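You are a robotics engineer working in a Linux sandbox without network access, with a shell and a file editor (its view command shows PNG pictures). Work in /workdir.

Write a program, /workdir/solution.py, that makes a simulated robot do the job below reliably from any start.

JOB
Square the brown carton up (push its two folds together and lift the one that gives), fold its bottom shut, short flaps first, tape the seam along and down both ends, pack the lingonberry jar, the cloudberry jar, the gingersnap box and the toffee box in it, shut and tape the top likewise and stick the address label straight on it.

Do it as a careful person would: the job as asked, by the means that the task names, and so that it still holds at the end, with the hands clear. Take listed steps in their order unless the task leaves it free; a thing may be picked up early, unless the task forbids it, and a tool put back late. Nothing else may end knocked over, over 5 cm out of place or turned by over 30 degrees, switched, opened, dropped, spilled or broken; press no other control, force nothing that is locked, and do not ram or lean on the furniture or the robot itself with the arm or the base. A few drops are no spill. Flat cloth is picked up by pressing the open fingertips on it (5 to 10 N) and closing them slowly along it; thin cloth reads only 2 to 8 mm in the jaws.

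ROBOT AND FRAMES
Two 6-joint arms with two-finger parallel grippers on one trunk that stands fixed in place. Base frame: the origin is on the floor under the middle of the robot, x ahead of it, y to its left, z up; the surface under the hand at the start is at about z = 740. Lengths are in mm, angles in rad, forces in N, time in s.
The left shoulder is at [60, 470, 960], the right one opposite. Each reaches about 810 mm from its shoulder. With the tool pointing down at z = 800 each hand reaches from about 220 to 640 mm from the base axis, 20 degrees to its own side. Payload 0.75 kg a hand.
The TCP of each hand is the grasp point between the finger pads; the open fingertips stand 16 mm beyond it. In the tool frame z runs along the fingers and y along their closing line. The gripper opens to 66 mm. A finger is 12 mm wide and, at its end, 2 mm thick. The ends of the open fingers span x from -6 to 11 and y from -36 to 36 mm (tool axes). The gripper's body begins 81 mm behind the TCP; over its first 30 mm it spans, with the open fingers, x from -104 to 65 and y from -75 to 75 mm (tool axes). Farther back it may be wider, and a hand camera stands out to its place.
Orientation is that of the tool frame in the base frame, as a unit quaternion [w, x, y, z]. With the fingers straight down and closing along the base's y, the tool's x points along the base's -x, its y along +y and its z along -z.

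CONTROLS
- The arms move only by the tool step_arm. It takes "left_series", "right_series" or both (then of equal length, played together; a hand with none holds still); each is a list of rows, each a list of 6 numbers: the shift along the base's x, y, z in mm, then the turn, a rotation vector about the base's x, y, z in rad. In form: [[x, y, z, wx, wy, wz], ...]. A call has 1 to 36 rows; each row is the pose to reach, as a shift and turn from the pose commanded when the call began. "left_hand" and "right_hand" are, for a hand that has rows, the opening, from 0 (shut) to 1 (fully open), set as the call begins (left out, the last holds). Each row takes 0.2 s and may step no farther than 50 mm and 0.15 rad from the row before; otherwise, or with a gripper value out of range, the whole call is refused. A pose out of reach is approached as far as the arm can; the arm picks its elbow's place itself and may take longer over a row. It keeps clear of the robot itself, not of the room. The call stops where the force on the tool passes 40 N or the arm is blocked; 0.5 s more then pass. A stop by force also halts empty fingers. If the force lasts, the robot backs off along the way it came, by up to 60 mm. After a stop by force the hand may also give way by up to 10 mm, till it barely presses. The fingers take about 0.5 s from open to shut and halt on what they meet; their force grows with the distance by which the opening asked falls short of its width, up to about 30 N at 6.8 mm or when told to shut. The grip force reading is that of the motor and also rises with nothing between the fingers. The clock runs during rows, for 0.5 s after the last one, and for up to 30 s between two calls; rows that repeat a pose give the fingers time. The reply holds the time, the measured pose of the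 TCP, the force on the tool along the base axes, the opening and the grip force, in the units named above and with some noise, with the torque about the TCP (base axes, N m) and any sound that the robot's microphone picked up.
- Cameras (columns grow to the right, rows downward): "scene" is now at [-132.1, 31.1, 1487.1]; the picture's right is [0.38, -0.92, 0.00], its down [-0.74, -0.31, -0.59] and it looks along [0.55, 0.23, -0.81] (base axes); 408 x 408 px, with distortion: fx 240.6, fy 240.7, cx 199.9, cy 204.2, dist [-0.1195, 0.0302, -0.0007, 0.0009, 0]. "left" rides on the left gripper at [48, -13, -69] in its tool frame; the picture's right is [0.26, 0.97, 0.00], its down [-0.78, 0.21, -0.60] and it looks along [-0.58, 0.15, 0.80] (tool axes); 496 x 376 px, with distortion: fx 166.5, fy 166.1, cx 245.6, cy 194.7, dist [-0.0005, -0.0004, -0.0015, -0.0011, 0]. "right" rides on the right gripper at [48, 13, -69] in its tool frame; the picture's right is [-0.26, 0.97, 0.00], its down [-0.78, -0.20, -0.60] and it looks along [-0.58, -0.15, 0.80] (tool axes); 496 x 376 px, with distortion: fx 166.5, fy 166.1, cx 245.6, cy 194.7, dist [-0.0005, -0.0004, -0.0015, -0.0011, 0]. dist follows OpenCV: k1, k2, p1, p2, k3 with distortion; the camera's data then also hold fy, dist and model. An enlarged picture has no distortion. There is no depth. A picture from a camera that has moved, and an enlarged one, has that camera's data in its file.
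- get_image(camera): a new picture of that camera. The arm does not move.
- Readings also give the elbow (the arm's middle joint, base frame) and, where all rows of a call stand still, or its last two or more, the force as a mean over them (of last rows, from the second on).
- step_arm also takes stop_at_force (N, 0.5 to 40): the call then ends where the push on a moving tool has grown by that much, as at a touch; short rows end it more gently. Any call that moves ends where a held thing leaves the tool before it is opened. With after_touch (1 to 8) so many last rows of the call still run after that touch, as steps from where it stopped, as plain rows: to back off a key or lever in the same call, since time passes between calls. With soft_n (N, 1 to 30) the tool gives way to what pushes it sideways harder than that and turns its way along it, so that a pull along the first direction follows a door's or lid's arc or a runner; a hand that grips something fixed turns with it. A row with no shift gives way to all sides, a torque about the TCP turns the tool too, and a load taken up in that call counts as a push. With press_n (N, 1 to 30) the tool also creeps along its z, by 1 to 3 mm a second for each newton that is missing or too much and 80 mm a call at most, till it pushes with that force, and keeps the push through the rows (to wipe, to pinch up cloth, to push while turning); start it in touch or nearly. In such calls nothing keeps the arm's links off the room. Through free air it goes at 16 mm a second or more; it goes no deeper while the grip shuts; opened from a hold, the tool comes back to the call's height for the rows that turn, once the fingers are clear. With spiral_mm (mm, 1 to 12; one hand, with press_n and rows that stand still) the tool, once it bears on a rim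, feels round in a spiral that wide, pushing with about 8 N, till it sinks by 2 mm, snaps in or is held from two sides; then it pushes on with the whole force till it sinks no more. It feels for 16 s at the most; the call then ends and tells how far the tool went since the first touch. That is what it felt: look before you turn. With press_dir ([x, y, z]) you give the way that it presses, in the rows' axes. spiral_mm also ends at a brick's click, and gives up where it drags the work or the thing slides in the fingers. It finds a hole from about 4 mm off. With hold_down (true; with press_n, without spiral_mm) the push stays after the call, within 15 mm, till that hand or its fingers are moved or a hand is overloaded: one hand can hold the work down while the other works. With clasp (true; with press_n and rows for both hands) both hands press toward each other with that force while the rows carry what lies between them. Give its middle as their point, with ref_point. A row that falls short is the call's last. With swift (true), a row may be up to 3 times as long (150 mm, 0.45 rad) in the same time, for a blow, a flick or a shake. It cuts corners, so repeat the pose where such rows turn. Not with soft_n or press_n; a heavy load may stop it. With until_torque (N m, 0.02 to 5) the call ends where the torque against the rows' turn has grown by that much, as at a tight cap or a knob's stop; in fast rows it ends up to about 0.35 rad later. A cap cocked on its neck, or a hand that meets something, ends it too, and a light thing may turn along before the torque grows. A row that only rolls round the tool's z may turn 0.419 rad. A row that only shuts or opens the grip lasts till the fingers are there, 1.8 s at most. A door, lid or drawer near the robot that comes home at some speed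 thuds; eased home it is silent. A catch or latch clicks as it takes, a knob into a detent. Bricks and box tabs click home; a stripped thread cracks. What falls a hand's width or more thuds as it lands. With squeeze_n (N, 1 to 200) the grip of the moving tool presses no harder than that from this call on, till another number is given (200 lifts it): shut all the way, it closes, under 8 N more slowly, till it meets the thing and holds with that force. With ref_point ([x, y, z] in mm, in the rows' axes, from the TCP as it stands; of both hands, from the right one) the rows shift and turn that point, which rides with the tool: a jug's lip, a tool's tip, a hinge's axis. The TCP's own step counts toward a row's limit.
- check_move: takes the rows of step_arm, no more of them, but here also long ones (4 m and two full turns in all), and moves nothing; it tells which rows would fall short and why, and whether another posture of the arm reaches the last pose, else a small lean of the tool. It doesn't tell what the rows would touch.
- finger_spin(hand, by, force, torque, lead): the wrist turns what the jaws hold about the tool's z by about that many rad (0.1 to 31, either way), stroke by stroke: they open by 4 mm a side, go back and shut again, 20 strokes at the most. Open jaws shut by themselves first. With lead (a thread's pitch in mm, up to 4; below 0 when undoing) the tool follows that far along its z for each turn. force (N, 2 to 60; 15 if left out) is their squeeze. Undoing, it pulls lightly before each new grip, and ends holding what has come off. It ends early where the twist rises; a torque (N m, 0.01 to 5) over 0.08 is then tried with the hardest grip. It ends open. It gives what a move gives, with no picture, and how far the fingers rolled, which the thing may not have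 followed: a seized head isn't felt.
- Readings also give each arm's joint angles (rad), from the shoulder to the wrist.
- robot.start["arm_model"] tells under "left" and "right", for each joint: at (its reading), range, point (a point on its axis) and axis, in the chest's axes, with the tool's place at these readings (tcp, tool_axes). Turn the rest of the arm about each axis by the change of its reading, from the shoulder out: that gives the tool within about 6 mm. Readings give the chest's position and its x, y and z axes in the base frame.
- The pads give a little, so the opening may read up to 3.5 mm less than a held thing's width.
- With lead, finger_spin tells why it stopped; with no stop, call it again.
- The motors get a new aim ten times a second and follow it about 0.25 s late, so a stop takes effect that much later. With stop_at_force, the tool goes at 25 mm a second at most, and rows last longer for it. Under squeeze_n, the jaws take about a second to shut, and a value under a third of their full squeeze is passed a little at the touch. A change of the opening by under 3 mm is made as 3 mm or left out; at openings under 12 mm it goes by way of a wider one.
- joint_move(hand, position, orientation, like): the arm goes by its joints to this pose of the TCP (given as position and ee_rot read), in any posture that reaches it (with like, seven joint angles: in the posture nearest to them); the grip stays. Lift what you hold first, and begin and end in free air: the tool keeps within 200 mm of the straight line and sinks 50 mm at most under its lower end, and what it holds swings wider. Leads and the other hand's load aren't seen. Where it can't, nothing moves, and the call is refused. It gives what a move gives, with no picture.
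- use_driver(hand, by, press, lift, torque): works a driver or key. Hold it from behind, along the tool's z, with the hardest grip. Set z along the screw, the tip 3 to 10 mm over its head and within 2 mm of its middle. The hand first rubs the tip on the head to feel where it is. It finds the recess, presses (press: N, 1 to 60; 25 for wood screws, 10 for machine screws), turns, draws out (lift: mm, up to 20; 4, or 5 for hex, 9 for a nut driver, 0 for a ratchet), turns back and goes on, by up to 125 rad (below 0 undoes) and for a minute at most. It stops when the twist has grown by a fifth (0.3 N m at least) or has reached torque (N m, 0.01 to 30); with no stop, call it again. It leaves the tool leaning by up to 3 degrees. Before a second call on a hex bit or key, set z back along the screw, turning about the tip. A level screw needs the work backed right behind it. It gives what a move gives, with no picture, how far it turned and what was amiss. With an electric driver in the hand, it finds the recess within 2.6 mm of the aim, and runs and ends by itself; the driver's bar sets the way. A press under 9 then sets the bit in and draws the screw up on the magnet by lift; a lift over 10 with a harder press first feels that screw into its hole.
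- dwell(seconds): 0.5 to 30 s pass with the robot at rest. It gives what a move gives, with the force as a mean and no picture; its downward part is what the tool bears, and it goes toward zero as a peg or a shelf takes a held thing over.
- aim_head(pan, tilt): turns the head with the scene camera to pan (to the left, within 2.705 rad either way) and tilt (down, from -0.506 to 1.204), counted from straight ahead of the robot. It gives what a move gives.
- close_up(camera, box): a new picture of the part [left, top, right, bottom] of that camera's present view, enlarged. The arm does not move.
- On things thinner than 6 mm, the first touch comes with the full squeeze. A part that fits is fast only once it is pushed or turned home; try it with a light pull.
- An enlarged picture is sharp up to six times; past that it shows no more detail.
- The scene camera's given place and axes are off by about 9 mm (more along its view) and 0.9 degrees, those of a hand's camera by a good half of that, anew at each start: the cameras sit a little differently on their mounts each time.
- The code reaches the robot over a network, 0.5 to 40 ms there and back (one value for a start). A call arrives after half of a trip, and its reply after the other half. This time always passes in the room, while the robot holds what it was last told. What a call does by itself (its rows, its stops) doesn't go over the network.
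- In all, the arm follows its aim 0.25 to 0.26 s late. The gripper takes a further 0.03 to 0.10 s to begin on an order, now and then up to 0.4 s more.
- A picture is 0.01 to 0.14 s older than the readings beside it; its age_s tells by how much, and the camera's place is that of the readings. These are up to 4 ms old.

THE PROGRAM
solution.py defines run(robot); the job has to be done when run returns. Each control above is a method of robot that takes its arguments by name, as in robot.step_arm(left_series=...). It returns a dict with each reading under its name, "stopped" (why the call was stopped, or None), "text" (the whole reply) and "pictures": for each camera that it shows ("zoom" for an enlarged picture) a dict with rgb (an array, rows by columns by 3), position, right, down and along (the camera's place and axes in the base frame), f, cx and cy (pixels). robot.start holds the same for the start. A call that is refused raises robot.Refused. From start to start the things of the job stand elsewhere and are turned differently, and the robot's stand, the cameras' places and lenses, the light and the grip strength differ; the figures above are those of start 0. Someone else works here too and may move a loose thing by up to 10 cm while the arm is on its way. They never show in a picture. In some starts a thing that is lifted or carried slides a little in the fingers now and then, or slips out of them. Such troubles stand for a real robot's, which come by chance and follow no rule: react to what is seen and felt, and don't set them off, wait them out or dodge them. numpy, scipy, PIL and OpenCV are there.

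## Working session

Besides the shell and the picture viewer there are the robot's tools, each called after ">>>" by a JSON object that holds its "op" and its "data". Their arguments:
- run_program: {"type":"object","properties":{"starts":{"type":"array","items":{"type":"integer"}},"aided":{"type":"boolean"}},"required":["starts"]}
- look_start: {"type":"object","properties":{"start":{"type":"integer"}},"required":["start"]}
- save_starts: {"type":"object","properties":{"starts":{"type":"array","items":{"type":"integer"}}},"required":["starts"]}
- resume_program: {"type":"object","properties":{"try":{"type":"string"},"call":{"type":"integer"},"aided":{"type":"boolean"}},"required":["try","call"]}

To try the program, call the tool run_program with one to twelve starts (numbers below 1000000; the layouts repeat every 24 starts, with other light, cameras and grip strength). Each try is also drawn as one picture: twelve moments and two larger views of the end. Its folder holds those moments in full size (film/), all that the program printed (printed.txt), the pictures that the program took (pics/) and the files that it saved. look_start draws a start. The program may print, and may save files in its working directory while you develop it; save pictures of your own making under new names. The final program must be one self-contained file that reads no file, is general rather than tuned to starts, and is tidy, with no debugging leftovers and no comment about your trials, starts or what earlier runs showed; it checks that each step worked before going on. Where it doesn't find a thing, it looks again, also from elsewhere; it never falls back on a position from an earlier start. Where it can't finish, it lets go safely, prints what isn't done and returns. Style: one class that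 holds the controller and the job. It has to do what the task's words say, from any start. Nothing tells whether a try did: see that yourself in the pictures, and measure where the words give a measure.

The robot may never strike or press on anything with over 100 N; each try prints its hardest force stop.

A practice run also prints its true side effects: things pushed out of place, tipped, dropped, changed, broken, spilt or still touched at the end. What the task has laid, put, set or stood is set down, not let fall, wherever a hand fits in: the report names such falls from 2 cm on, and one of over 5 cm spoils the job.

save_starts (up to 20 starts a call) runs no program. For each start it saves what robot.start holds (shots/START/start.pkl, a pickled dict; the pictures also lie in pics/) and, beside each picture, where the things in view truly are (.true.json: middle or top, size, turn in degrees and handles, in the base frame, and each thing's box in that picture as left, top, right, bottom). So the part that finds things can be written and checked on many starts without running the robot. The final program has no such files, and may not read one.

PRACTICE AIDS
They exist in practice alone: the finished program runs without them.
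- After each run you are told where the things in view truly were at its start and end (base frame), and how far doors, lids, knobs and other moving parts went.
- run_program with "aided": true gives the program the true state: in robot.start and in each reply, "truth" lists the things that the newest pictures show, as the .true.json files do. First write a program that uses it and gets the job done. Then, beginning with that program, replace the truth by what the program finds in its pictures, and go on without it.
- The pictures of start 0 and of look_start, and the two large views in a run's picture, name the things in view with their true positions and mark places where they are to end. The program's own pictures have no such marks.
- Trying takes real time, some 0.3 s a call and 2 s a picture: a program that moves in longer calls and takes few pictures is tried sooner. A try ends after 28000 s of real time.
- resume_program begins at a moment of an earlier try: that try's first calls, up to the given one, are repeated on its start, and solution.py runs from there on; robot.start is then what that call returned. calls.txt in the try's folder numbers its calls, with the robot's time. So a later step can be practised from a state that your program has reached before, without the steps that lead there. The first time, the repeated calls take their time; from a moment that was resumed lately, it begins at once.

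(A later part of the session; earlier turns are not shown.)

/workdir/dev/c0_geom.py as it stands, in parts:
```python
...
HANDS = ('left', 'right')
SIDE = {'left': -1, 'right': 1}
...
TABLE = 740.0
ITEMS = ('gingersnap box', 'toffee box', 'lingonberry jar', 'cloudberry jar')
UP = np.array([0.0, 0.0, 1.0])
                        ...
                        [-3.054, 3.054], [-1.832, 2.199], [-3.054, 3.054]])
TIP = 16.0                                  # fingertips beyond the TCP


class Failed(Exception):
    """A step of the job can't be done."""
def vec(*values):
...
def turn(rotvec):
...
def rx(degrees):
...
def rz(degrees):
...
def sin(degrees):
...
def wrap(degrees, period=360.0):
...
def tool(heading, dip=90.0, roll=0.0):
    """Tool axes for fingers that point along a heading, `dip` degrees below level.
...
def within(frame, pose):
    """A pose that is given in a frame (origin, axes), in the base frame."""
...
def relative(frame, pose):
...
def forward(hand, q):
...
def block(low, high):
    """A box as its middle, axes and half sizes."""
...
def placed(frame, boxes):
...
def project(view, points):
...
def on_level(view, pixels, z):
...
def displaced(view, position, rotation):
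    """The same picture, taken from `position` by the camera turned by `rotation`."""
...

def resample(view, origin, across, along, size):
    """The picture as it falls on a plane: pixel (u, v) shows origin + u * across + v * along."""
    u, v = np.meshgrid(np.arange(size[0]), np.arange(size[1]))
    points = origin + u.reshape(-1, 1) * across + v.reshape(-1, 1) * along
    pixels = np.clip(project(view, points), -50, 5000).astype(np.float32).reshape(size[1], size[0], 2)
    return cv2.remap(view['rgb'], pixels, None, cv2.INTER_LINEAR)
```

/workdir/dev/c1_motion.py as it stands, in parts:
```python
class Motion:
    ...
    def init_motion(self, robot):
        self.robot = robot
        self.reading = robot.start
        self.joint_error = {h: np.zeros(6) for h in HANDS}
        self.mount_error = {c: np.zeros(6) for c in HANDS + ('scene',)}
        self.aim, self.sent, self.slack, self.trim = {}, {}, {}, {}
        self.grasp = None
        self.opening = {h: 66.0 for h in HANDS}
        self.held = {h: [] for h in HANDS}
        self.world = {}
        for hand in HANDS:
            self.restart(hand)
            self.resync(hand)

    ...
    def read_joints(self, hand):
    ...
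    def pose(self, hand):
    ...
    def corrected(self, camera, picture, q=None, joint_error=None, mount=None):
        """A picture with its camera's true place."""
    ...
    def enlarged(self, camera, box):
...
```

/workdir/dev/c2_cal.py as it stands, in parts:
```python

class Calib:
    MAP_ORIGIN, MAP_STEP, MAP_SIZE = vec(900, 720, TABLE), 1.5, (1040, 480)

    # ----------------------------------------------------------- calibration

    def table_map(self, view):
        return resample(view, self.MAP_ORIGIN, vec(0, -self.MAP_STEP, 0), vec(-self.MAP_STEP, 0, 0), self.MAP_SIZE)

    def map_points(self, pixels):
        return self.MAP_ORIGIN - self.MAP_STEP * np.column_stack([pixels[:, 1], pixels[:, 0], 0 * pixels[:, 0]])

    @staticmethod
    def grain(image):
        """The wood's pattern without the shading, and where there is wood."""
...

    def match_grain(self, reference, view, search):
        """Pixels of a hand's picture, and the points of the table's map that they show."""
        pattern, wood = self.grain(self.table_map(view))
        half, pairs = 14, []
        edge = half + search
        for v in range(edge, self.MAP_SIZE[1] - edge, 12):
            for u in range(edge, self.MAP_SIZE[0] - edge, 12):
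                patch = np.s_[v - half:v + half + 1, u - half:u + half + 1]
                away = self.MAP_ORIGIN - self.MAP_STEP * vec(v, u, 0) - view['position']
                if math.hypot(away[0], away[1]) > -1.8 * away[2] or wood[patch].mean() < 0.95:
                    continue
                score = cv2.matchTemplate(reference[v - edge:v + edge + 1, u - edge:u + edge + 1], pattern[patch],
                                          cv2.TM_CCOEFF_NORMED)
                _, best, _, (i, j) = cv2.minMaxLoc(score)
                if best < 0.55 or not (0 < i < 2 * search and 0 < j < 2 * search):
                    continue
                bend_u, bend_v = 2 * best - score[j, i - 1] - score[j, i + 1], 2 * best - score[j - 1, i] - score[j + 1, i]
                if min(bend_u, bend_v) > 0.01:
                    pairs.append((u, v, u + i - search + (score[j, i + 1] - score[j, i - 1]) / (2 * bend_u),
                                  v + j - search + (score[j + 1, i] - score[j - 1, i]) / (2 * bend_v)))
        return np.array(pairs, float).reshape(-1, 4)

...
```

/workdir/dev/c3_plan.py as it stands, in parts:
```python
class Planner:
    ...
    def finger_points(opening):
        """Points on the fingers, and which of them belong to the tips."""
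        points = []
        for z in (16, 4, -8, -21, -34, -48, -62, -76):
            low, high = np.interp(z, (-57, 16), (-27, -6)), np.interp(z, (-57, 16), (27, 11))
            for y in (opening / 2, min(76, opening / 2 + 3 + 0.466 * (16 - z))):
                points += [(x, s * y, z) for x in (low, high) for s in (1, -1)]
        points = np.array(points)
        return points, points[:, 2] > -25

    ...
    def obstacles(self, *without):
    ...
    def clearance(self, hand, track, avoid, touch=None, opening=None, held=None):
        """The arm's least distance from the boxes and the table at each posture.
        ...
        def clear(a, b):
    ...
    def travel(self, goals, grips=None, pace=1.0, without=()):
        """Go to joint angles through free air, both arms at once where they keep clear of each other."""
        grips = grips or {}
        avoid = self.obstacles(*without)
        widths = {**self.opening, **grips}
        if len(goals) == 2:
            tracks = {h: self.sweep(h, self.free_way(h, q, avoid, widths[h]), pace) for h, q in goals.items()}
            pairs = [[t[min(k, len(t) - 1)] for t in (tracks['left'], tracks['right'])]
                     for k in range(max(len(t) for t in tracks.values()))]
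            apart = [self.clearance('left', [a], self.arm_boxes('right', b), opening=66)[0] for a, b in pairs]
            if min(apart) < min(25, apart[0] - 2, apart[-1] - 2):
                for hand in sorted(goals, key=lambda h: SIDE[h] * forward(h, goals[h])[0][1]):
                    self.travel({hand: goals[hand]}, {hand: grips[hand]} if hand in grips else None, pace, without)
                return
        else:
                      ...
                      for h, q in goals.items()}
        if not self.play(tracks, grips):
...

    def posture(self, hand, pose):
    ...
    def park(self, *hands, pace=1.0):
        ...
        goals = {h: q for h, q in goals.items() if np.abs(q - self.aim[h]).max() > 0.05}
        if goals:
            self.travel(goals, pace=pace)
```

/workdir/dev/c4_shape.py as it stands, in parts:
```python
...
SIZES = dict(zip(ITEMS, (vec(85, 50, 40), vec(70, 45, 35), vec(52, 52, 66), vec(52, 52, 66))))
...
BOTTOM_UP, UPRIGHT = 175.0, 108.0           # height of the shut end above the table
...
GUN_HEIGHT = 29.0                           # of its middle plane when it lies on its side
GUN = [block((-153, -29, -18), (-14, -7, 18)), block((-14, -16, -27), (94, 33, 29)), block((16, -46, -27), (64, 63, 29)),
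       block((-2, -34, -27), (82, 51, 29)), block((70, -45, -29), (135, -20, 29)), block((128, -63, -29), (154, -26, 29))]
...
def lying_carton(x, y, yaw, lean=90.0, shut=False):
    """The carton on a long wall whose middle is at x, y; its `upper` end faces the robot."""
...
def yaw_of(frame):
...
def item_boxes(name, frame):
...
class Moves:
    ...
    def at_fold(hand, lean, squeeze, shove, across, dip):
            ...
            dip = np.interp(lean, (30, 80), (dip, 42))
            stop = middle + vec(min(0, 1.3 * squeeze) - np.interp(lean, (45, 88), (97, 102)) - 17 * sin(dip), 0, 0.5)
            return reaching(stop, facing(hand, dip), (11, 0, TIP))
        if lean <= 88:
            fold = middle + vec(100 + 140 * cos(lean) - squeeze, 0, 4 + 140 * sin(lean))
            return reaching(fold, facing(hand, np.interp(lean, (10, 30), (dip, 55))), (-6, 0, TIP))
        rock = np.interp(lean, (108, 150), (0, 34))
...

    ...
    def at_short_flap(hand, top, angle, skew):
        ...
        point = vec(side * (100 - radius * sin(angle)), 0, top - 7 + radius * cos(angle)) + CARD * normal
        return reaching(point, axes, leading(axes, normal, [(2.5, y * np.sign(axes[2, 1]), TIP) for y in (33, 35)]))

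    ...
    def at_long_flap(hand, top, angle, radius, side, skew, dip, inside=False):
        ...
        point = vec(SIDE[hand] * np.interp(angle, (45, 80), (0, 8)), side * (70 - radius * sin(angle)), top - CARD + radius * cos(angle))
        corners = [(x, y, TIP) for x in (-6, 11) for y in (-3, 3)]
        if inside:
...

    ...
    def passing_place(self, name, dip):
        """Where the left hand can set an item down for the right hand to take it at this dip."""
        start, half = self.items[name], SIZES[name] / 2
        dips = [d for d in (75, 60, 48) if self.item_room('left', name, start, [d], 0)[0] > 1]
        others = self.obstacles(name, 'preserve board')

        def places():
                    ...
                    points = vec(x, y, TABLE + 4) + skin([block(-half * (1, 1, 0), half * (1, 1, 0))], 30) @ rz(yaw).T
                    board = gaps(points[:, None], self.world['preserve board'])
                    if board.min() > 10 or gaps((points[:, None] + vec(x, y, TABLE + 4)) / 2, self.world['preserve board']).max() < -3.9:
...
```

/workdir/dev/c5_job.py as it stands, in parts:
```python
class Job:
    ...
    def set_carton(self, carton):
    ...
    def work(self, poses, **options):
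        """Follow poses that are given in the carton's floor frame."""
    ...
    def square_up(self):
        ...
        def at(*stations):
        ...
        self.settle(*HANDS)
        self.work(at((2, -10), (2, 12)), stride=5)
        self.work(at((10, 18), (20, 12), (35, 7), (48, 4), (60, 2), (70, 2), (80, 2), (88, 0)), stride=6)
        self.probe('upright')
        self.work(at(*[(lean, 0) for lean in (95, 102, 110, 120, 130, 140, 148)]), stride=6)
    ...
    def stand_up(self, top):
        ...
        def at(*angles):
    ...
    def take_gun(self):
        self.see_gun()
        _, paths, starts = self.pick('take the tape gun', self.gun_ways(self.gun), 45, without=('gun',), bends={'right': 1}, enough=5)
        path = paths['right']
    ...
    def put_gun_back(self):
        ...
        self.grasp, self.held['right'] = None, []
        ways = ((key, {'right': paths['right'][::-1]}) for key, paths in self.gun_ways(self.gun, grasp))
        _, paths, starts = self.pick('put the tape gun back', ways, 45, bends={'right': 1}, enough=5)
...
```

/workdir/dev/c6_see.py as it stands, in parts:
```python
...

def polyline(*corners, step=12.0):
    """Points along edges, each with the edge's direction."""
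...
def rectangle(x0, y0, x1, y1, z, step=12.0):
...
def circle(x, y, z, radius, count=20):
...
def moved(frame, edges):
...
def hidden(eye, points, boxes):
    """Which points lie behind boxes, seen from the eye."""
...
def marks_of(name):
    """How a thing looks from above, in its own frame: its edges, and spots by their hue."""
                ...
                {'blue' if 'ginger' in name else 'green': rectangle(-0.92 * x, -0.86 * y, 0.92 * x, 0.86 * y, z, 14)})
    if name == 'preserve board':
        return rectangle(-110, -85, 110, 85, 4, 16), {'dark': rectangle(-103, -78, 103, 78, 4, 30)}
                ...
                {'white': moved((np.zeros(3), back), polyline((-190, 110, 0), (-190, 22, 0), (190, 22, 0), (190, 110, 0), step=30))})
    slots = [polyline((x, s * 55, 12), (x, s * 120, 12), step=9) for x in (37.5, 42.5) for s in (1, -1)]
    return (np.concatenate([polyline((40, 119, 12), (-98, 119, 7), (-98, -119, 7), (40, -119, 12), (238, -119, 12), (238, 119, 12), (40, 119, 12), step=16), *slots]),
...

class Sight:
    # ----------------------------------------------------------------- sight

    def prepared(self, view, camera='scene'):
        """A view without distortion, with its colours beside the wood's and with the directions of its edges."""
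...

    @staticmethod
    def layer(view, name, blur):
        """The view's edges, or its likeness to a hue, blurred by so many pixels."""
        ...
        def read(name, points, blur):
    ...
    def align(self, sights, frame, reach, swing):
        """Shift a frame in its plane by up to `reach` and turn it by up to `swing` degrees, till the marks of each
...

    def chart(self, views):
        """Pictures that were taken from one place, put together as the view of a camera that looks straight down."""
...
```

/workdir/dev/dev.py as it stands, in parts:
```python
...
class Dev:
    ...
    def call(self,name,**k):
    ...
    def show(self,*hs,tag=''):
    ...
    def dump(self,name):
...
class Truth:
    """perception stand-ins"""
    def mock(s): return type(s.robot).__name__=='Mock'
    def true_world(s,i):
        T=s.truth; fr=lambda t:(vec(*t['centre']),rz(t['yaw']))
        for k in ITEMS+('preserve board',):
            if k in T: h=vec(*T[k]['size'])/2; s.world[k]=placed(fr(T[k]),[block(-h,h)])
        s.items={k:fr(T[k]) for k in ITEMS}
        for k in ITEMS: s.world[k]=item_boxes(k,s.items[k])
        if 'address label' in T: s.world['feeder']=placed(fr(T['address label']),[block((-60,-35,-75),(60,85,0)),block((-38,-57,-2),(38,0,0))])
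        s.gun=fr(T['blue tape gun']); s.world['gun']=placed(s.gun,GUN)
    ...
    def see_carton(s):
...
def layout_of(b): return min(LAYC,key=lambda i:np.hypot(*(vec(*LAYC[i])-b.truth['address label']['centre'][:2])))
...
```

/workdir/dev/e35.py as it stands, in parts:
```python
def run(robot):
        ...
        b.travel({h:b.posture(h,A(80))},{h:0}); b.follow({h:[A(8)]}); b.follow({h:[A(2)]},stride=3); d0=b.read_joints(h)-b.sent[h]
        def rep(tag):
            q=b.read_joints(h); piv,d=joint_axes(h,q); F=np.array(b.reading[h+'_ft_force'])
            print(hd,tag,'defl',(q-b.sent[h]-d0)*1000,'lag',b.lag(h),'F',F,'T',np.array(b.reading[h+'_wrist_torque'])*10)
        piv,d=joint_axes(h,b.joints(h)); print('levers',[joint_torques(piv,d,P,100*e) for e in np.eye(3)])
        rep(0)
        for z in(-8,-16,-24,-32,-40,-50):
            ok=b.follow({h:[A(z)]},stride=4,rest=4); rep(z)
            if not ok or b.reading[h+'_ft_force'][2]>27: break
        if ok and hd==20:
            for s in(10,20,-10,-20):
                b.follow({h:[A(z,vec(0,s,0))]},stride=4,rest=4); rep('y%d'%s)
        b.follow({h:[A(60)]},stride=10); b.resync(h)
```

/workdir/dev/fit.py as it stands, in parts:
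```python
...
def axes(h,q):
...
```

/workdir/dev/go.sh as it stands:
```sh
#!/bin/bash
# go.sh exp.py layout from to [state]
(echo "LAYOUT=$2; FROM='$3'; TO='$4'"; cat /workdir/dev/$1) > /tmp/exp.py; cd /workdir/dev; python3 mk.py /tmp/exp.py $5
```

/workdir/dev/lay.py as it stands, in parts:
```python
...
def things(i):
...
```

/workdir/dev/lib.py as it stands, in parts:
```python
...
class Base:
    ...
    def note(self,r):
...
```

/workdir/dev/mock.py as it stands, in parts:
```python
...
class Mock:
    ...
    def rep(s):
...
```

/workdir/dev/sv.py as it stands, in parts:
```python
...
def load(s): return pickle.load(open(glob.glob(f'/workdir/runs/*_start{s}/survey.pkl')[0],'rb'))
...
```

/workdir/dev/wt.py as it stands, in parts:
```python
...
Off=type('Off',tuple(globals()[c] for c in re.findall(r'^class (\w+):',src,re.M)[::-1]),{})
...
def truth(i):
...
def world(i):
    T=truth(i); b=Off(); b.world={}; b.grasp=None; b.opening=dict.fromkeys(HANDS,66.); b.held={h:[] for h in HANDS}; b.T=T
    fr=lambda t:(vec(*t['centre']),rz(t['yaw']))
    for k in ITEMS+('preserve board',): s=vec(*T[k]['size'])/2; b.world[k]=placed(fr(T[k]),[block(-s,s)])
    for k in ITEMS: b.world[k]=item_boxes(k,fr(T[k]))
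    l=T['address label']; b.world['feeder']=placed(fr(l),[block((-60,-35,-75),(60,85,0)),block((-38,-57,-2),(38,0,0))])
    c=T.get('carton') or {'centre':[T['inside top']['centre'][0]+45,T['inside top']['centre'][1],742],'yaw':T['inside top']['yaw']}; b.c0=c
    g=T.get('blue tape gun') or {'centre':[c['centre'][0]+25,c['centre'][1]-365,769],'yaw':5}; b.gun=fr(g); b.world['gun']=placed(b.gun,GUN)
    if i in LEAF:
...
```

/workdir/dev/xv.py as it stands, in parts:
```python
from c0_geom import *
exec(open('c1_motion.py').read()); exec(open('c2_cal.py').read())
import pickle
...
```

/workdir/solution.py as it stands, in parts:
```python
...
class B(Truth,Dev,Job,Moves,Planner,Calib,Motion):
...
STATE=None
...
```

View /workdir/pics/m.png

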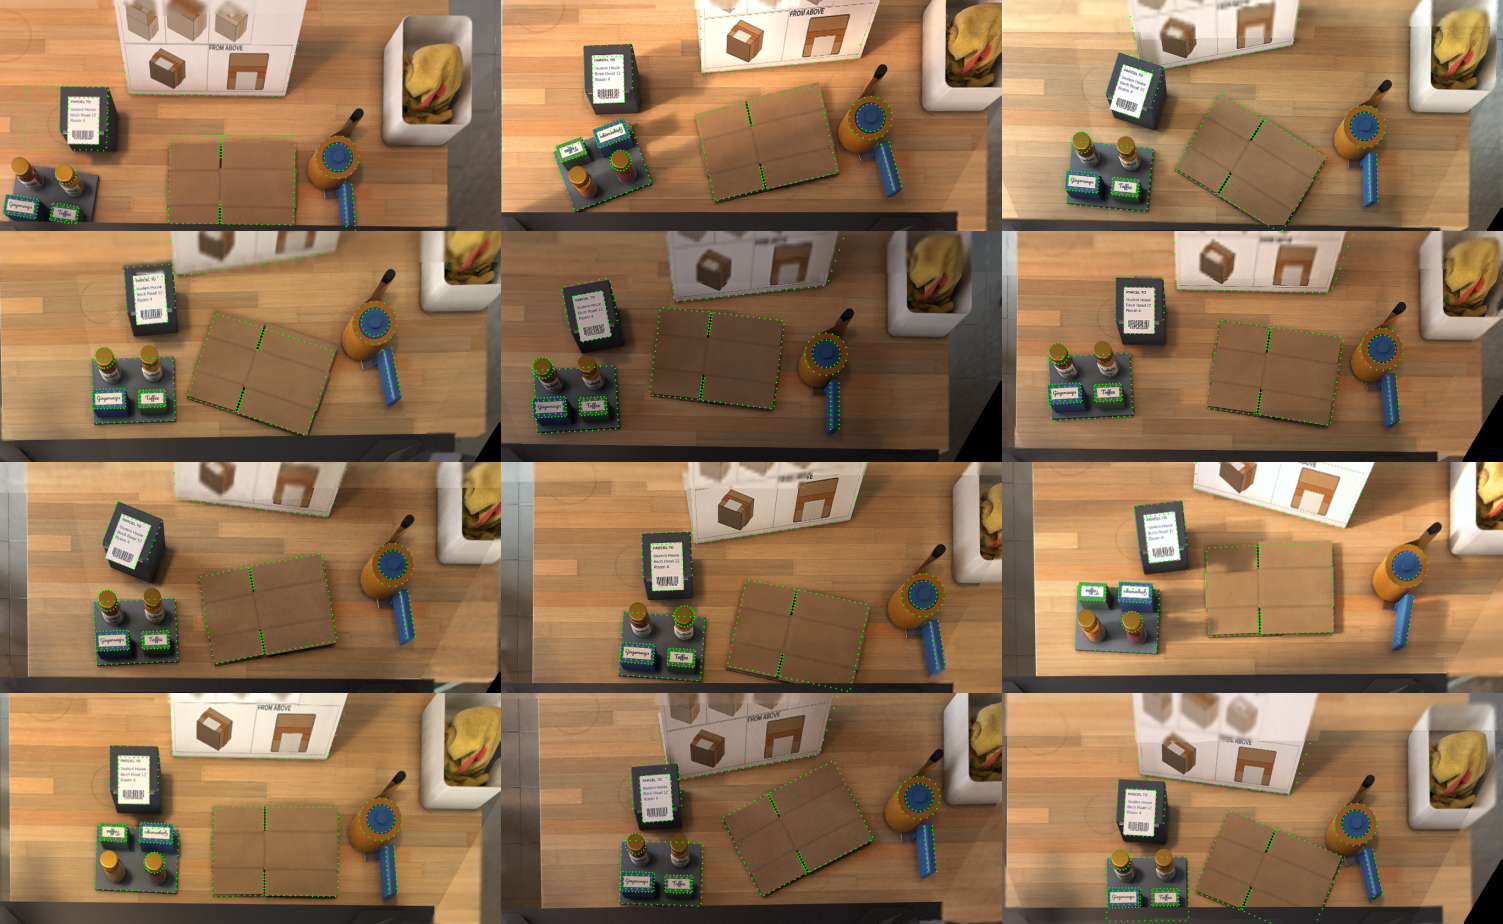

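```bash
cd /workdir/dev; cp c2_cal.py old/c2_cal_a.py; python3 - <<'E'
s=open('c0_geom.py').read()
a=s.index('def resample(')
s=s[:a]+'''def resample(view, points):
    """The picture's colours at a grid of points."""
    pixels = np.clip(project(view, points.reshape(-1, 3)), -50, 5000).astype(np.float32)
    return cv2.remap(view['rgb'], pixels.reshape(*points.shape[:2], 2), None, cv2.INTER_LINEAR)

'''
s=s.replace("TIP = 16.0                                  # fingertips beyond the TCP\n","TIP = 16.0                                  # fingertips beyond the TCP\nTOE, HEEL = (-0.5, 0, TIP), (10.0, 0, TIP)  # the corners of their ends; the heel is on the camera's side\n")
open('c0_geom.py','w').write(s)
s=open('c4_shape.py').read()
s=s.replace("(11, 0, TIP)","HEEL").replace("(-6, 0, TIP)","TOE").replace("17 * sin(dip)","10.5 * sin(dip)").replace("(2.5, y * np.sign","(5, y * np.sign").replace("for x in (-6, 11) for y","for x in (TOE[0], HEEL[0]) for y")
open('c4_shape.py','w').write(s)
s=open('c3_plan.py').read()
s=s.replace("np.interp(z, (-57, 16), (-27, -6))","np.interp(z, (-57, 16), (-27, -2))")
open('c3_plan.py','w').write(s)
s=open('c6_see.py').read()
a=s.index("HUES = "); b=s.index("def polyline")
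s=s[:a]+'''HUES = {'card': ((-0.12, -0.01, -0.03), (0.35, 0.06, 0.12)), 'blue': ((-0.35, -0.58, -0.74), (0.5, 0.22, 0.25)),
        'green': ((-0.25, -0.5, -0.12), (0.5, 0.15, 0.2)), 'gold': ((-0.15, 0.02, 0.57), (0.6, 0.1, 0.25)),
        'white': ((0.58, -0.24, -0.32), (0.3, 0.12, 0.18)), 'dark': ((-0.35, -0.28, -0.39), (0.35, 0.1, 0.14)),
        'tape': ((-0.38, 0.18, 0.42), (0.45, 0.1, 0.22))}
# The height of each thing's frame above the table, and the turns in which it is sought.
THINGS = {'carton': (0, -90, 50), 'gun': (GUN_HEIGHT, 0, 60), 'label': (75, -90, 50), 'leaflet': (0, -90, 40), 'tub': (0, 0, 30),
          'board': (4, 0, 90), **{name: (8 + SIZES[name][2] / 2, 0, 90 * ('box' in name)) for name in ITEMS}}
BULK = {'gun': GUN, 'label': [block((-60, -35, -75), (60, 85, 0)), block((-38, -57, -2), (38, 0, 0))],
        'leaflet': placed((np.zeros(3), rx(-15)), [block((-215, 0, 0), (215, 20, 280))]),
        'tub': [block((-135, -85, 0), (135, 85, 85))], 'board': [block((-110, -85, -4), (110, 85, 4))]}


'''+s[b:]
s=s.replace("'preserve board'","'board'")
s=s.replace("    slots = [","""    if name == 'tub':
        return rectangle(-130, -80, 130, 80, 66, 20), {'white': polyline((120, 80, 40), (-130, 80, 40), (-130, -70, 40), step=25)}
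    slots = [""")
a=s.index("    def chart(")
s=s[:a]+'''    def map_grid(self):
        v, u = np.mgrid[:self.MAP_SIZE[0], :self.MAP_SIZE[1]]
        return self.MAP_ORIGIN - self.MAP_STEP * np.dstack([v, u, 0 * u])

    @staticmethod
    def mosaic(views, grid):
        rgb = np.zeros(grid.shape, np.uint8)
        for view in views:
            part = resample(view, grid)
            seen = cv2.erode(part.max(axis=2), np.ones((5, 5), np.uint8)) > 0
            rgb[seen] = part[seen]
        return rgb

    def chart(self, views):
        """Pictures that were taken from one place, put together as the view of a camera that looks straight down."""
        eye = views[0]['position']
        row, column, height = (self.MAP_ORIGIN - eye) / self.MAP_STEP
        return {'rgb': self.mosaic(views, self.map_grid()), 'position': eye, 'right': vec(0, -1, 0), 'down': vec(-1, 0, 0),
                'along': -UP, 'f': -height, 'cx': column, 'cy': row}

    def wood_colour(self, pictures):
        return np.median(np.log(np.concatenate([rgb[self.grain(rgb)[1] > 0] for rgb in pictures]) + np.float32(10)), axis=0)

    def zoom(self, point, width):
        """An enlarged picture from the head, of so many mm round a point."""
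        view = self.corrected('scene', self.overview)
        half = width / 2 * view['f'] / np.linalg.norm(point - view['position'])
        u, v = np.clip(project(view, point)[0], half + 1, view['rgb'].shape[0] - 1 - half)
        return self.enlarged('scene', (u - half, v - half, u + half, v + half))

    def table_pictures(self):
        return [self.zoom(vec(440, y, TABLE), width) for y, width in ((-100, 1500), (-450, 560), (370, 540), (-40, 500))]

    def locate(self, view, name):
        """The score and frame of a thing, wherever it is on the table; a jar isn't sought where the other one stands."""
        height, yaw, swing = THINGS[name]
        if name == ITEMS[3] and ITEMS[2] in self.things:
            u, v = project(view, self.things[ITEMS[2]][0] + 33 * UP)[0].astype(int)
            view = {**view, 'colours': cv2.circle(view['colours'].copy(), (u, v), 25, (0, 0, 0), -1), 'layers': {}}
        return self.align([(view, marks_of(name))], (vec(500, -130, TABLE + height), rz(yaw)), (730, 300) if yaw else (300, 730), swing)

    def set_thing(self, name, frame):
        self.things[name] = frame
        if name == 'carton':
            self.set_carton(lying_carton(*frame[0][:2], yaw_of(frame), 2.0))
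        else:
            self.world[name] = item_boxes(name, frame) if name in ITEMS else placed(frame, BULK[name])

    def survey(self, pictures):
        """Find everything on the table; gives the names of what wasn't found."""
        view = self.chart([self.corrected('scene', p) for p in pictures])
        self.wood.setdefault('scene', self.wood_colour([view['rgb'][150:430, 150:900]]))
        view, missing = self.prepared(view), []
        for name in THINGS:
            score, frame = self.locate(view, name)
            self.note(name, score, frame)
            if score > 0.45:
                self.set_thing(name, frame)
            else:
                missing.append(name)
        return missing
'''
s=s.replace("class Sight:\n","class Sight:\n    MAP_ORIGIN, MAP_STEP, MAP_SIZE = vec(900, 720, TABLE), 1.5, (510, 1120)\n\n")
open('c6_see.py','w').write(s)

s=open('c2_cal.py').read()
a=s.index("    @staticmethod\n    def grain"); b=s.index("    def match_grain")
new='''
class Calib:
    # ----------------------------------------------------------- calibration

'''+s[a:b]+'''    def ground(self, eye):
        """The map's grid, lifted onto the flat carton, and where it is open to the eye."""
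        grid = self.map_grid()
        x, y, _ = np.moveaxis((grid - self.carton['floor'][0]) @ self.carton['floor'][1], 2, 0)
        outside = np.maximum(np.abs(x - 70) - 170, np.abs(y) - 121)
        grid[..., 2] += np.where(outside < 0, np.interp(x, (-100, 40), (7, 12.5)), 0)
        covered = hidden(eye, grid[::4, ::4].reshape(-1, 3), self.obstacles('carton')).reshape(grid[::4, ::4].shape[:2])
        return grid, (np.abs(outside) > 8) & ~np.kron(covered, np.ones((4, 4), bool))[:grid.shape[0], :grid.shape[1]]

    def match_grain(self, ground, view, search):
        """Places of the map that the hand's picture shows, and the places where the head saw the same."""
        grid, usable, reference = ground
        pattern, wood = self.grain(resample(view, grid))
        half, pairs = 14, []
        edge = half + search
        for v, u in itertools.product(*[range(edge, size - edge, 12) for size in self.MAP_SIZE]):
            patch = np.s_[v - half:v + half + 1, u - half:u + half + 1]
            away = grid[v, u] - view['position']
            if math.hypot(away[0], away[1]) > -1.8 * away[2] or wood[patch].mean() < 0.95 or not usable[patch].all():
                continue
            score = cv2.matchTemplate(reference[v - edge:v + edge + 1, u - edge:u + edge + 1], pattern[patch], cv2.TM_CCOEFF_NORMED)
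            _, best, _, (i, j) = cv2.minMaxLoc(score)
            if best < 0.55 or not (0 < i < 2 * search and 0 < j < 2 * search):
                continue
            bend_u, bend_v = 2 * best - score[j, i - 1] - score[j, i + 1], 2 * best - score[j - 1, i] - score[j + 1, i]
            if min(bend_u, bend_v) > 0.01:
                pairs.append((u, v, u + i - search + (score[j, i + 1] - score[j, i - 1]) / (2 * bend_u),
                              v + j - search + (score[j + 1, i] - score[j - 1, i]) / (2 * bend_v)))
        return np.array(pairs, np.float32).reshape(-1, 2, 2)

    def register(self, ground, view, search):
        """Tie a hand's picture to the table's map: pixels and map points, or None."""
        x = np.zeros(6)
        for reach in (search, 8, 4):
            current = displaced(view, view['position'] + x[:3], turn(x[3:]))
            pairs = self.match_grain(ground, current, reach)
            if len(pairs) < 12:
                return None
            shown, points = np.moveaxis(cv2.remap(ground[0].astype(np.float32), pairs, None, cv2.INTER_LINEAR), 1, 0)
            pixels, good = project(current, shown), np.ones(len(pairs), bool)
            if reach == search:
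                good = cv2.estimateAffine2D(pairs[:, 0].copy(), pairs[:, 1].copy(), ransacReprojThreshold=3)[1][:, 0] > 0

            def misses(x, keep):
                return project(displaced(view, view['position'] + x[:3], turn(x[3:])), points[keep]) - pixels[keep]

            x = least_squares(lambda x: np.r_[misses(x, good).ravel(), x[:3] / 30, x[3:] / 0.1], x, loss='cauchy',
                              f_scale=0.6, x_scale=[1, 1, 1, 0.004, 0.004, 0.004]).x
        good = np.linalg.norm(misses(x, slice(None)), axis=1) < 1.0
        if good.sum() < max(14, 0.5 * len(good)):
            return None
        keep = np.flatnonzero(good)[np.linspace(0, good.sum() - 1, min(30, good.sum())).astype(int)]
        return pixels[keep], points[keep]

    @staticmethod
    def find_fingertips(hand, pictures):
        """The pixels of the two open fingers' ends. The fingers are what stays dark in all of a hand's pictures."""
        light = np.sort([np.log(p['rgb'].sum(axis=2) + np.float32(30)) for p in pictures], axis=0)[-2].astype(np.float32)
        light = cv2.resize(light[:, ::-SIDE[hand]][100:250, 120:350], None, fx=3, fy=3, interpolation=cv2.INTER_CUBIC)
        light = np.minimum(light, np.percentile(light, 12) + 0.9)
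        light = light - cv2.GaussianBlur(light, (0, 0), 7)
        ends = []
        for first, wedge in ((0, ((-78, -2), (0, -8), (0, 8), (-67, 130))), (345, ((108, 60), (3.4, -6.1), (-3.4, 6.1), (8, 104)))):
            shape = cv2.fillPoly(np.ones((1080, 1080), np.float32), [((np.array(wedge) + 20) * 27).astype(np.int32)], 0)
            shape = cv2.resize(shape, (120, 120), interpolation=cv2.INTER_AREA)
            shape = cv2.GaussianBlur(shape, (0, 0), 1.5) - cv2.GaussianBlur(shape, (0, 0), 7)
            i, j = cv2.minMaxLoc(cv2.matchTemplate(light[:, first:first + 345], shape, cv2.TM_CCOEFF_NORMED))[3]
            u = 119.5 + (first + i + 60) / 3
            ends.append((u if hand == 'left' else pictures[0]['rgb'].shape[1] - 1 - u, 99.5 + (j + 60) / 3))
        return np.array(ends[::-SIDE[hand]])

    def adjust(self, ties, tips):
        """Fit the joints' and the cameras' errors to the ties between the hands' pictures and the head's, and to the fingertips."""
        spread = np.r_[7, 7, 14, [0.011] * 3, *[np.r_[0.015, 0.005, 0.005, [0.045] * 3, 4.5, 4.5, 5.5, [0.007] * 3]] * 2]

        def misses(x):
            scene, views = self.corrected('scene', self.overview, mount=x[:6]), {}
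            out = [x / spread]
            for hand, picture, q, pixels, scene_pixels, levels in ties:
                own = x[6:18] if hand == 'left' else x[18:]
                views[hand] = self.corrected(hand, picture, q, own[:6], own[6:]), forward(hand, q + own[:6])
                out.append((project(views[hand][0], on_level(scene, scene_pixels, levels)) - pixels).ravel() / 2)
            for hand in tips.keys() & views.keys():
                view, (position, axes) = views[hand]
                out.append((project(view, position + np.array([(4.7, y, 16.5) for y in (-33.5, 33.5)]) @ axes.T) - tips[hand]).ravel())
            return np.concatenate(out)

        first = np.r_[self.mount_error['scene'], *[np.r_[self.joint_error[h], self.mount_error[h]] for h in HANDS]]
        fit = least_squares(misses, first, loss='soft_l1', x_scale=spread)
        self.mount_error['scene'] = fit.x[:6]
        for hand, own in zip(HANDS, (fit.x[6:18], fit.x[18:])):
            self.aim[hand] = self.aim[hand] + own[:6] - self.joint_error[hand]
            self.joint_error[hand], self.mount_error[hand] = own[:6], own[6:]
        return 2 * np.median(np.abs(fit.fun[len(spread):]))

    def calibrate(self, pictures):
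        """The hands' cameras look, from several postures, at the wood that the head's pictures show."""
        grid, usable = self.ground(self.overview['position'])
        ground = grid, usable, self.grain(self.mosaic(pictures[1:], grid))[0]
        ties, taken = [], {h: [] for h in HANDS}
        postures = ((420, 440, 960, 0, 85, 0), (430, 330, 940, 50, 60, 10), (400, 400, 930, 30, 70, 95),
                    (330, 190, 940, 85, 65, 60), (400, 170, 930, 65, 50, -20), (470, 300, 920, 20, 55, -85),
                    (500, 450, 900, -20, 65, -60), (380, 330, 910, 80, 95, 0), (420, 260, 930, 95, 35, 100))
        for x, y, z, heading, dip, roll in postures:
            goals = {h: self.posture(h, (vec(x, -s * y, z), tool(s * heading, dip, -s * roll))) for h, s in SIDE.items()}
            goals = {h: q for h, q in goals.items() if self.clearance(h, [q], self.obstacles())[0] > 30}
            self.travel(goals)
            for hand in goals:
                taken[hand].append(self.picture(hand))
                guess = self.corrected(hand, taken[hand][-1])
                below = np.r_[guess['position'][:2], TABLE]
                guess['position'] += on_level(self.overview, project(self.corrected('scene', self.overview), below), TABLE)[0] - below
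                found = self.register(ground, guess, 20 if any(t[0] == hand for t in ties) else 40)
                if found is not None:
                    ties.append((hand, taken[hand][-1], self.read_joints(hand), found[0], project(self.overview, found[1]), found[1][:, 2]))
            if ties:
                self.adjust(ties, {})
        if min(sum(t[0] == h for t in ties) for h in HANDS) < 3:
            raise Failed('the hands could not be calibrated on the table')
        miss = self.adjust(ties, {h: self.find_fingertips(h, taken[h]) for h in HANDS})
        print('ties', [sum(t[0] == h for t in ties) for h in HANDS], 'miss %.2f' % miss, *[(self.joint_error[h] * 1000).round() for h in HANDS])
        self.wood.update({h: self.wood_colour([p['rgb'] for p in taken[h]]) for h in HANDS})

    def get_ready(self):
        self.park(*HANDS)
        self.call('aim_head', pan=0.0, tilt=0.85)
        self.overview = self.picture('scene')
        pictures = self.table_pictures()
        if 'carton' in self.survey(pictures):
            raise Failed('the flat carton is not to be seen')
        self.calibrate(pictures)
        self.park(*HANDS)
        self.things.clear()
        print('missing', self.survey(self.table_pictures()))
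'''
open('c2_cal.py','w').write(new)
s=open('c1_motion.py').read()
s=s.replace("        self.world = {}\n","        self.world, self.things, self.wood = {}, {}, {}\n"); open('c1_motion.py','w').write(s)
for f in('c4_shape.py','c5_job.py','dev.py','wt.py'):
    s=open(f).read().replace("self.world['preserve board']","self.world['board']").replace("name, 'preserve board'","name, 'board'").replace("self.items","self.things").replace("s.items","s.things").replace("self.gun,","self.things['gun'],").replace("self.gun)","self.things['gun'])").replace("s.gun=","s.things['gun']=").replace("s.gun,","s.things['gun'],")
    open(f,'w').write(s)
s=open('c3_plan.py').read()
s=s.replace("        grips = grips or {}\n        avoid = self.obstacles(*without)","        if not goals:\n            return\n        grips = grips or {}\n        avoid = self.obstacles(*without)").replace("        if goals:\n            self.travel(goals, pace=pace)","        self.travel(goals, pace=pace)\n")
open('c3_plan.py','w').write(s)
s=open('dev.py').read()
s=s.replace("    def mock(s):","""    def note(s,name,score,frame):
        k={'label':'address label','gun':'blue tape gun','board':'preserve board'}.get(name,name); t=s.truth.get(k)
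        if 'jar' in k and t: t=min([s.truth[j] for j in ITEMS[2:]],key=lambda t:np.linalg.norm(frame[0]-t['centre']))
        if s.joint_error['left'].any(): print('  ',name[:8],'%.2f'%score,*([(frame[0]-t['centre'])[:2],'' if 'jar' in k else round(wrap(yaw_of(frame)-t['yaw'],180),1)] if t else [frame[0][:2]]),end='\\n' if name==ITEMS[3] else ';')
    def mock(s):""")
s=s.replace("for k in ITEMS+('preserve board',):\n            if k in T: h=vec(*T[k]['size'])/2; s.world[k]=placed(fr(T[k]),[block(-h,h)])","s.set_thing('board',fr(T['preserve board'])); s.things['label']=fr(T['address label'])").replace("s.things={k:fr(T[k]) for k in ITEMS}","s.things.update({k:fr(T[k]) for k in ITEMS})").replace("s.world['feeder']","s.world['label']")
open('dev.py','w').write(s)
s=open('wt.py').read()
s=s.replace("b.world={};","b.world={}; b.things={}; b.wood={};").replace("for k in ITEMS+('preserve board',): s=vec(*T[k]['size'])/2; b.world[k]=placed(fr(T[k]),[block(-s,s)])","b.set_thing('board',fr(T['preserve board']))").replace("b.world[k]=item_boxes(k,fr(T[k]))","b.set_thing(k,fr(T[k]))").replace("b.world['feeder']=placed(fr(l),[block((-60,-35,-75),(60,85,0)),block((-38,-57,-2),(38,0,0))])","b.set_thing('label',fr(l))").replace("b.gun=fr(g); b.world['gun']=placed(b.gun,GUN)","b.gun=fr(g); b.set_thing('gun',b.gun)")
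open('wt.py','w').write(s)
E
cat > v1.py <<'E'
from wt import *
import sv,time
def draw(im,view,marks,frame,col=(0,255,0)):
    for u in project(view,moved(frame,marks[0])[:,:3]): cv2.circle(im,(int(u[0]+.5),int(u[1]+.5)),1,col,-1)
if __name__=='__main__':
    ims=[]
    for s in eval(sys.argv[1]):
        b=Off(); b.wood={}; b.things={}; b.world={}; b.mount_error={'scene':np.zeros(6)}; out=[]; b.note=lambda n,sc,f:out.append('%s %.2f'%(n[:3],sc))
        d=sv.load(s); P=[d['ov']]+d['tiles']; b.survey(P); v=b.chart(P); im=v['rgb'].copy()
        for name,f in b.things.items(): draw(im,v,marks_of(name),f)
        print(s,*out); ims.append(cv2.resize(im[40:,100:],None,fx=.5,fy=.5,interpolation=cv2.INTER_AREA))
    ims+=[0*ims[0]]*(-len(ims)%3)
    cv2.imwrite('/workdir/pics/m.png',np.vstack([np.hstack(ims[r:r+3]) for r in range(0,len(ims),3)])[...,::-1])
E
OMP_NUM_THREADS=1 python3 v1.py "[96,107]+list(range(108,118))"
```

```text
96 car 0.71 gun 0.77 lab 0.82 lea 0.77 tub 0.68 boa 0.52 gin 0.74 tof 0.69 lin 0.65 clo 0.63
107 car 0.61 gun 0.84 lab 0.79 lea 0.70 tub 0.67 boa 0.48 gin 0.61 tof 0.73 lin 0.65 clo 0.60
108 car 0.58 gun 0.81 lab 0.77 lea 0.76 tub 0.66 boa 0.49 gin 0.71 tof 0.64 lin 0.66 clo 0.60
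109 car 0.71 gun 0.84 lab 0.87 lea 0.67 tub 0.61 boa 0.70 gin 0.79 tof 0.80 lin 0.70 clo 0.64
110 car 0.67 gun 0.77 lab 0.76 lea 0.69 tub 0.59 boa 0.52 gin 0.80 tof 0.86 lin 0.68 clo 0.64
111 car 0.72 gun 0.80 lab 0.79 lea 0.62 tub 0.67 boa 0.60 gin 0.70 tof 0.78 lin 0.67 clo 0.62
112 car 0.65 gun 0.68 lab 0.76 lea 0.75 tub 0.49 boa 0.47 gin 0.71 tof 0.84 lin 0.65 clo 0.63
113 car 0.68 gun 0.86 lab 0.86 lea 0.74 tub 0.70 boa 0.47 gin 0.70 tof 0.83 lin 0.68 clo 0.64
114 car 0.70 gun 0.80 lab 0.78 lea 0.68 tub 0.68 boa 0.51 gin 0.68 tof 0.83 lin 0.65 clo 0.64
115 car 0.72 gun 0.86 lab 0.85 lea 0.83 tub 0.69 boa 0.50 gin 0.71 tof 0.78 lin 0.68 clo 0.63
116 car 0.74 gun 0.82 lab 0.83 lea 0.74 tub 0.71 boa 0.63 gin 0.76 tof 0.84 lin 0.61 clo 0.61
117 car 0.66 gun 0.79 lab 0.66 lea 0.62 tub 0.44 boa 0.59 gin 0.79 tof 0.84 lin 0.66 clo 0.64
```

View /workdir/pics/m.png

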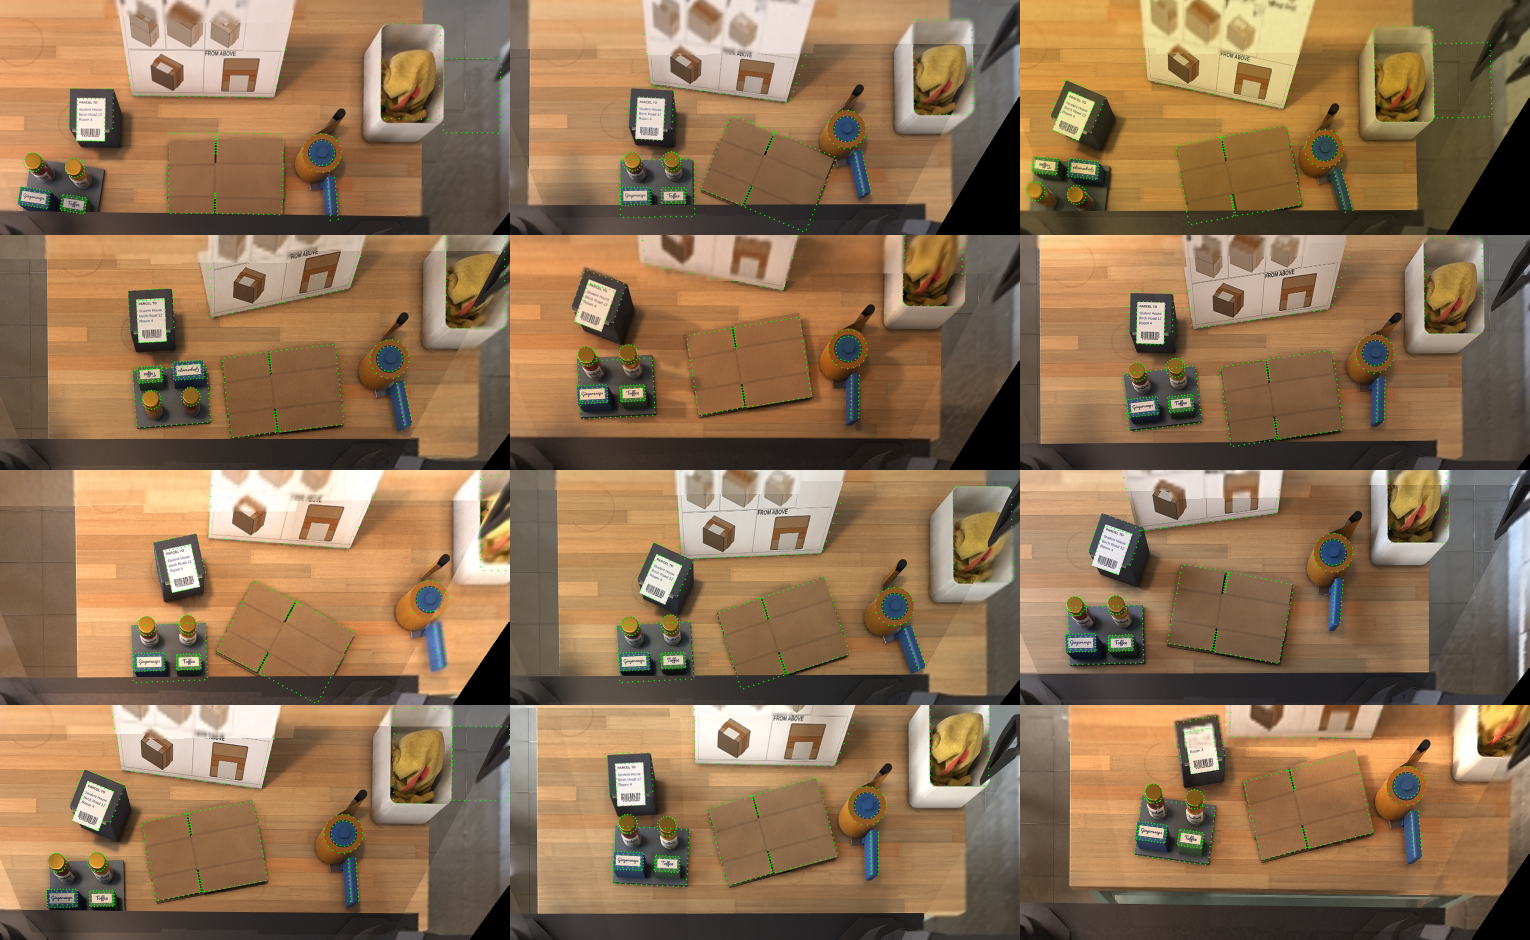

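```bash
cd /workdir/dev; python3 - <<'E'
s=open('c6_see.py').read()
s=s.replace("""          'board': (4, 0, 90), **{name: (8 + SIZES[name][2] / 2, 0, 90 * ('box' in name)) for name in ITEMS}}""","""          **{name: (8 + SIZES[name][2] / 2, 0, 90 * ('box' in name)) for name in ITEMS}, 'board': (4, 0, 90)}""")
s=s.replace("""        return self.align([(view, marks_of(name))], (vec(500, -130, TABLE + height), rz(yaw)), (730, 300) if yaw else (300, 730), swing)
""","""        middle, reach = vec(500, -130), (730, 300) if yaw else (300, 730)
        if name == 'board' and self.things.keys() & ITEMS:
            middle, reach = np.mean([self.things[n][0][:2] for n in self.things.keys() & ITEMS], axis=0), 90
        return self.align([(view, marks_of(name))], (vec(*middle, TABLE + height), rz(yaw)), reach, swing)

    def find_table_edge(self, view):
        \"\"\"Nothing may be set down nearer than where the wood begins, if that is in sight.\"\"\"
        wooden = (np.abs(view['colours'][:, 200:800, 1:]) < (0.1, 0.15)).all(axis=2).mean(axis=1) > 0.3
        edge = self.MAP_ORIGIN[0] - self.MAP_STEP * np.flatnonzero(np.convolve(wooden, np.ones(21), 'same') > 10.5)[-1]
        self.world['gap'] = [block((0, -900, 0), (edge, 900, TABLE + 2))] if edge > 240 else []
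""")
s=s.replace("        for name in THINGS:\n            score","        self.find_table_edge(view)\n        for name in THINGS:\n            score").replace("score > 0.45","score > 0.4")
open('c6_see.py','w').write(s)
s=open('v1.py').read().replace("print(s,*out)","print(s,*out[-1:],b.things['board'][0][:2],[2*g[2][0] for g in b.world['gap']],end=' | ')"); open('v1.py','w').write(s)
E
OMP_NUM_THREADS=1 python3 v1.py "range(96,120)"
cat > f1.py <<'E'
def run(robot):
    b=B(robot)
    if not STATE:
        if b.mock(): b.overview=b.picture('scene'); b.true_world(layout_of(b))
        else: b.get_ready()
        b.see_carton(); b.dump('cal')
    steps=[('cal',lambda:0),('sq',b.square_up),('st',lambda:b.stand_up(BOTTOM_UP)),('bot',b.shut_end),('roll',b.roll_over),('up',lambda:b.stand_up(UPRIGHT)),('splay',b.splay),('pack',b.pack),('top',b.shut_end)]
    names=[n for n,_ in steps]
    for n,f in steps[names.index(FROM):names.index(TO)+1]:
        t=time.process_time(); f(); b.dump(n); print('== %s done, cpu %.0f'%(n,time.process_time()-t))
E
```

```text
Traceback (most recent call last):
  File "/workdir/dev/v1.py", line 11, in <module>
    print(s,*out[-1:],b.things['board'][0][:2],[2*g[2][0] for g in b.world['gap']],end=' | '); ims.append(cv2.resize(im[40:,100:],None,fx=.5,fy=.5,interpolation=cv2.INTER_AREA))
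                      ~~~~~~~~^^^^^^^^^
KeyError: 'board'
```

```bash
cd /workdir/dev; sed -i 's/if score > 0.4:/if score > (0.2 if name == '"'board'"' else 0.4):/' c6_see.py; sed -i "s/b.things\['board'\]\[0\]\[:2\]/(b.things['board'][0]-truth(s-96)['preserve board']['centre']-b.things['toffee box'][0]+truth(s-96)['toffee box']['centre'])[:2].round()/" v1.py; OMP_NUM_THREADS=1 python3 v1.py "range(96,120)"
```

```text
96 boa 0.37 [ 79. -14.] [] | 97 boa 0.62 [-1. -2.] [] | 98 boa 0.60 [-1. -1.] [] | 99 boa 0.63 [-5. -1.] [np.float64(246.0)] | 100 boa 0.61 [-1.  0.] [] | 101 boa 0.63 [-2. -0.] [] | 102 boa 0.60 [ 1. -0.] [] | 103 boa 0.56 [-1.  2.] [] | 104 boa 0.51 [ 0. -2.] [] | 105 boa 0.68 [ 0. -0.] [] | 106 boa 0.48 [-0. -2.] [] | 107 boa 0.48 [-4. -3.] [] | 108 boa 0.33 [-62.   8.] [] | 109 boa 0.70 [ 1. -0.] [] | 110 boa 0.52 [-5. -0.] [] | 111 boa 0.60 [-2.  1.] [] | 112 boa 0.47 [1. 1.] [] | 113 boa 0.47 [1. 1.] [] | 114 boa 0.51 [-0.  1.] [] | 115 boa 0.42 [1. 0.] [] | 116 boa 0.63 [-2.  0.] [] | 117 boa 0.59 [-4. -0.] [np.float64(279.0)] | 118 boa 0.48 [-2. -1.] [] | 119 boa 0.55 [-3.  0.] [] | 
```

```bash
cd /workdir/dev; python3 - <<'E'
s=open('c6_see.py').read()
s=s.replace("axis=0), 90\n","axis=0), 30\n").replace("edge > 240","edge > 235"); open('c6_see.py','w').write(s)
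s=open('c4_shape.py').read()
s=s.replace("""- 10.5 * sin(dip), 0, 0.5)""","""- 10.5 * sin(dip), 0, np.interp(lean, (30, 60), (-3, 0)))""")
s=s.replace("4 + 140 * sin(lean))\n            return","2 + 140 * sin(lean))\n            return")
open('c4_shape.py','w').write(s)
s=open('c5_job.py').read()
s=s.replace("""        self.work(at((2, -10), (2, 12)), stride=5)
        self.work(at((10, 18), (20, 12), (35, 7), (48, 4), (60, 2), (70, 2), (80, 2), (88, 0)), stride=6)
""","""        def rep(tag):
            p = [relative(self.carton['floor'], within(self.pose(h), (vec(*TOE), np.eye(3))))[0] for h in HANDS]
            self.picture('scene')
            print('  ', tag, *p, 'chord %.1f' % np.linalg.norm(p[0] - p[1]), 'F', *[(self.carton['floor'][1].T @ self.reading[h + '_ft_force']).round() for h in HANDS], self.truth['left wall']['now'], self.truth['carton']['tilt'])
        self.work(at((0, -10)), stride=5); rep('down')
        self.work(at((1, 0), (2, 10)), stride=5); rep('touch')
        for squeeze in (14, 18, 22):
            self.work(at((10, squeeze)), stride=5); rep(squeeze)
        self.work(at((20, 14), (35, 7)), stride=6); rep('up')
        self.work(at((48, 4), (60, 2), (70, 2), (80, 2), (88, 0)), stride=6)
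""")
open('c5_job.py','w').write(s)
E
./go.sh f1.py 8 sq sq; OMP_NUM_THREADS=1 python3 mock.py 8
```

```text
  >> 1 heard: rip
  >> 2 heard: rip
saved cal at call 2
Traceback (most recent call last):
  File "/workdir/solution.py", line 1248, in square_up
    room, (place, shove) = self.squaring_place(self.carton)
                           ~~~~~~~~~~~~~~~~~~~^^^^^^^^^^^^^
  File "/workdir/solution.py", line 1138, in squaring_place
    return self.best_of(((c, shove) for c in places for shove in (45, 0, 80)), [
           ~~~~~~~~~~~~^^^^^^^^^^^^^^^^^^^^^^^^^^^^^^^^^^^^^^^^^^^^^^^^^^^^^^^^^
  File "/workdir/solution.py", line 1109, in best_of
    room = min(room, test(candidate, best[0] + 1))
                     ~~~~^^^^^^^^^^^^^^^^^^^^^^^^
  File "/workdir/solution.py", line 1140, in <lambda>
    lambda c, b: np.inf if c[0] is flat else self.room_for(self.drag_ways(flat, c[0]), 66, b),
                                                           ~~~~~~~~~~~~~~^^^^^^^^^^^^
  File "/workdir/solution.py", line 987, in drag_ways
    keys = {h: [(x, d, s) for d in (70, 55, 45) for s in (0, 25, 50, -25)] for h, x in spots.things()}
                                                                                       ^^^^^^^^^^^^
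AttributeError: 'dict' object has no attribute 'things'
```

```bash
cd /workdir/dev; sed -i 's/\.things()/.items()/g' c*.py dev.py wt.py; ./go.sh f1.py 8 sq sq; OMP_NUM_THREADS=1 python3 mock.py 8
```

```text
 mock ok, 63 s
```

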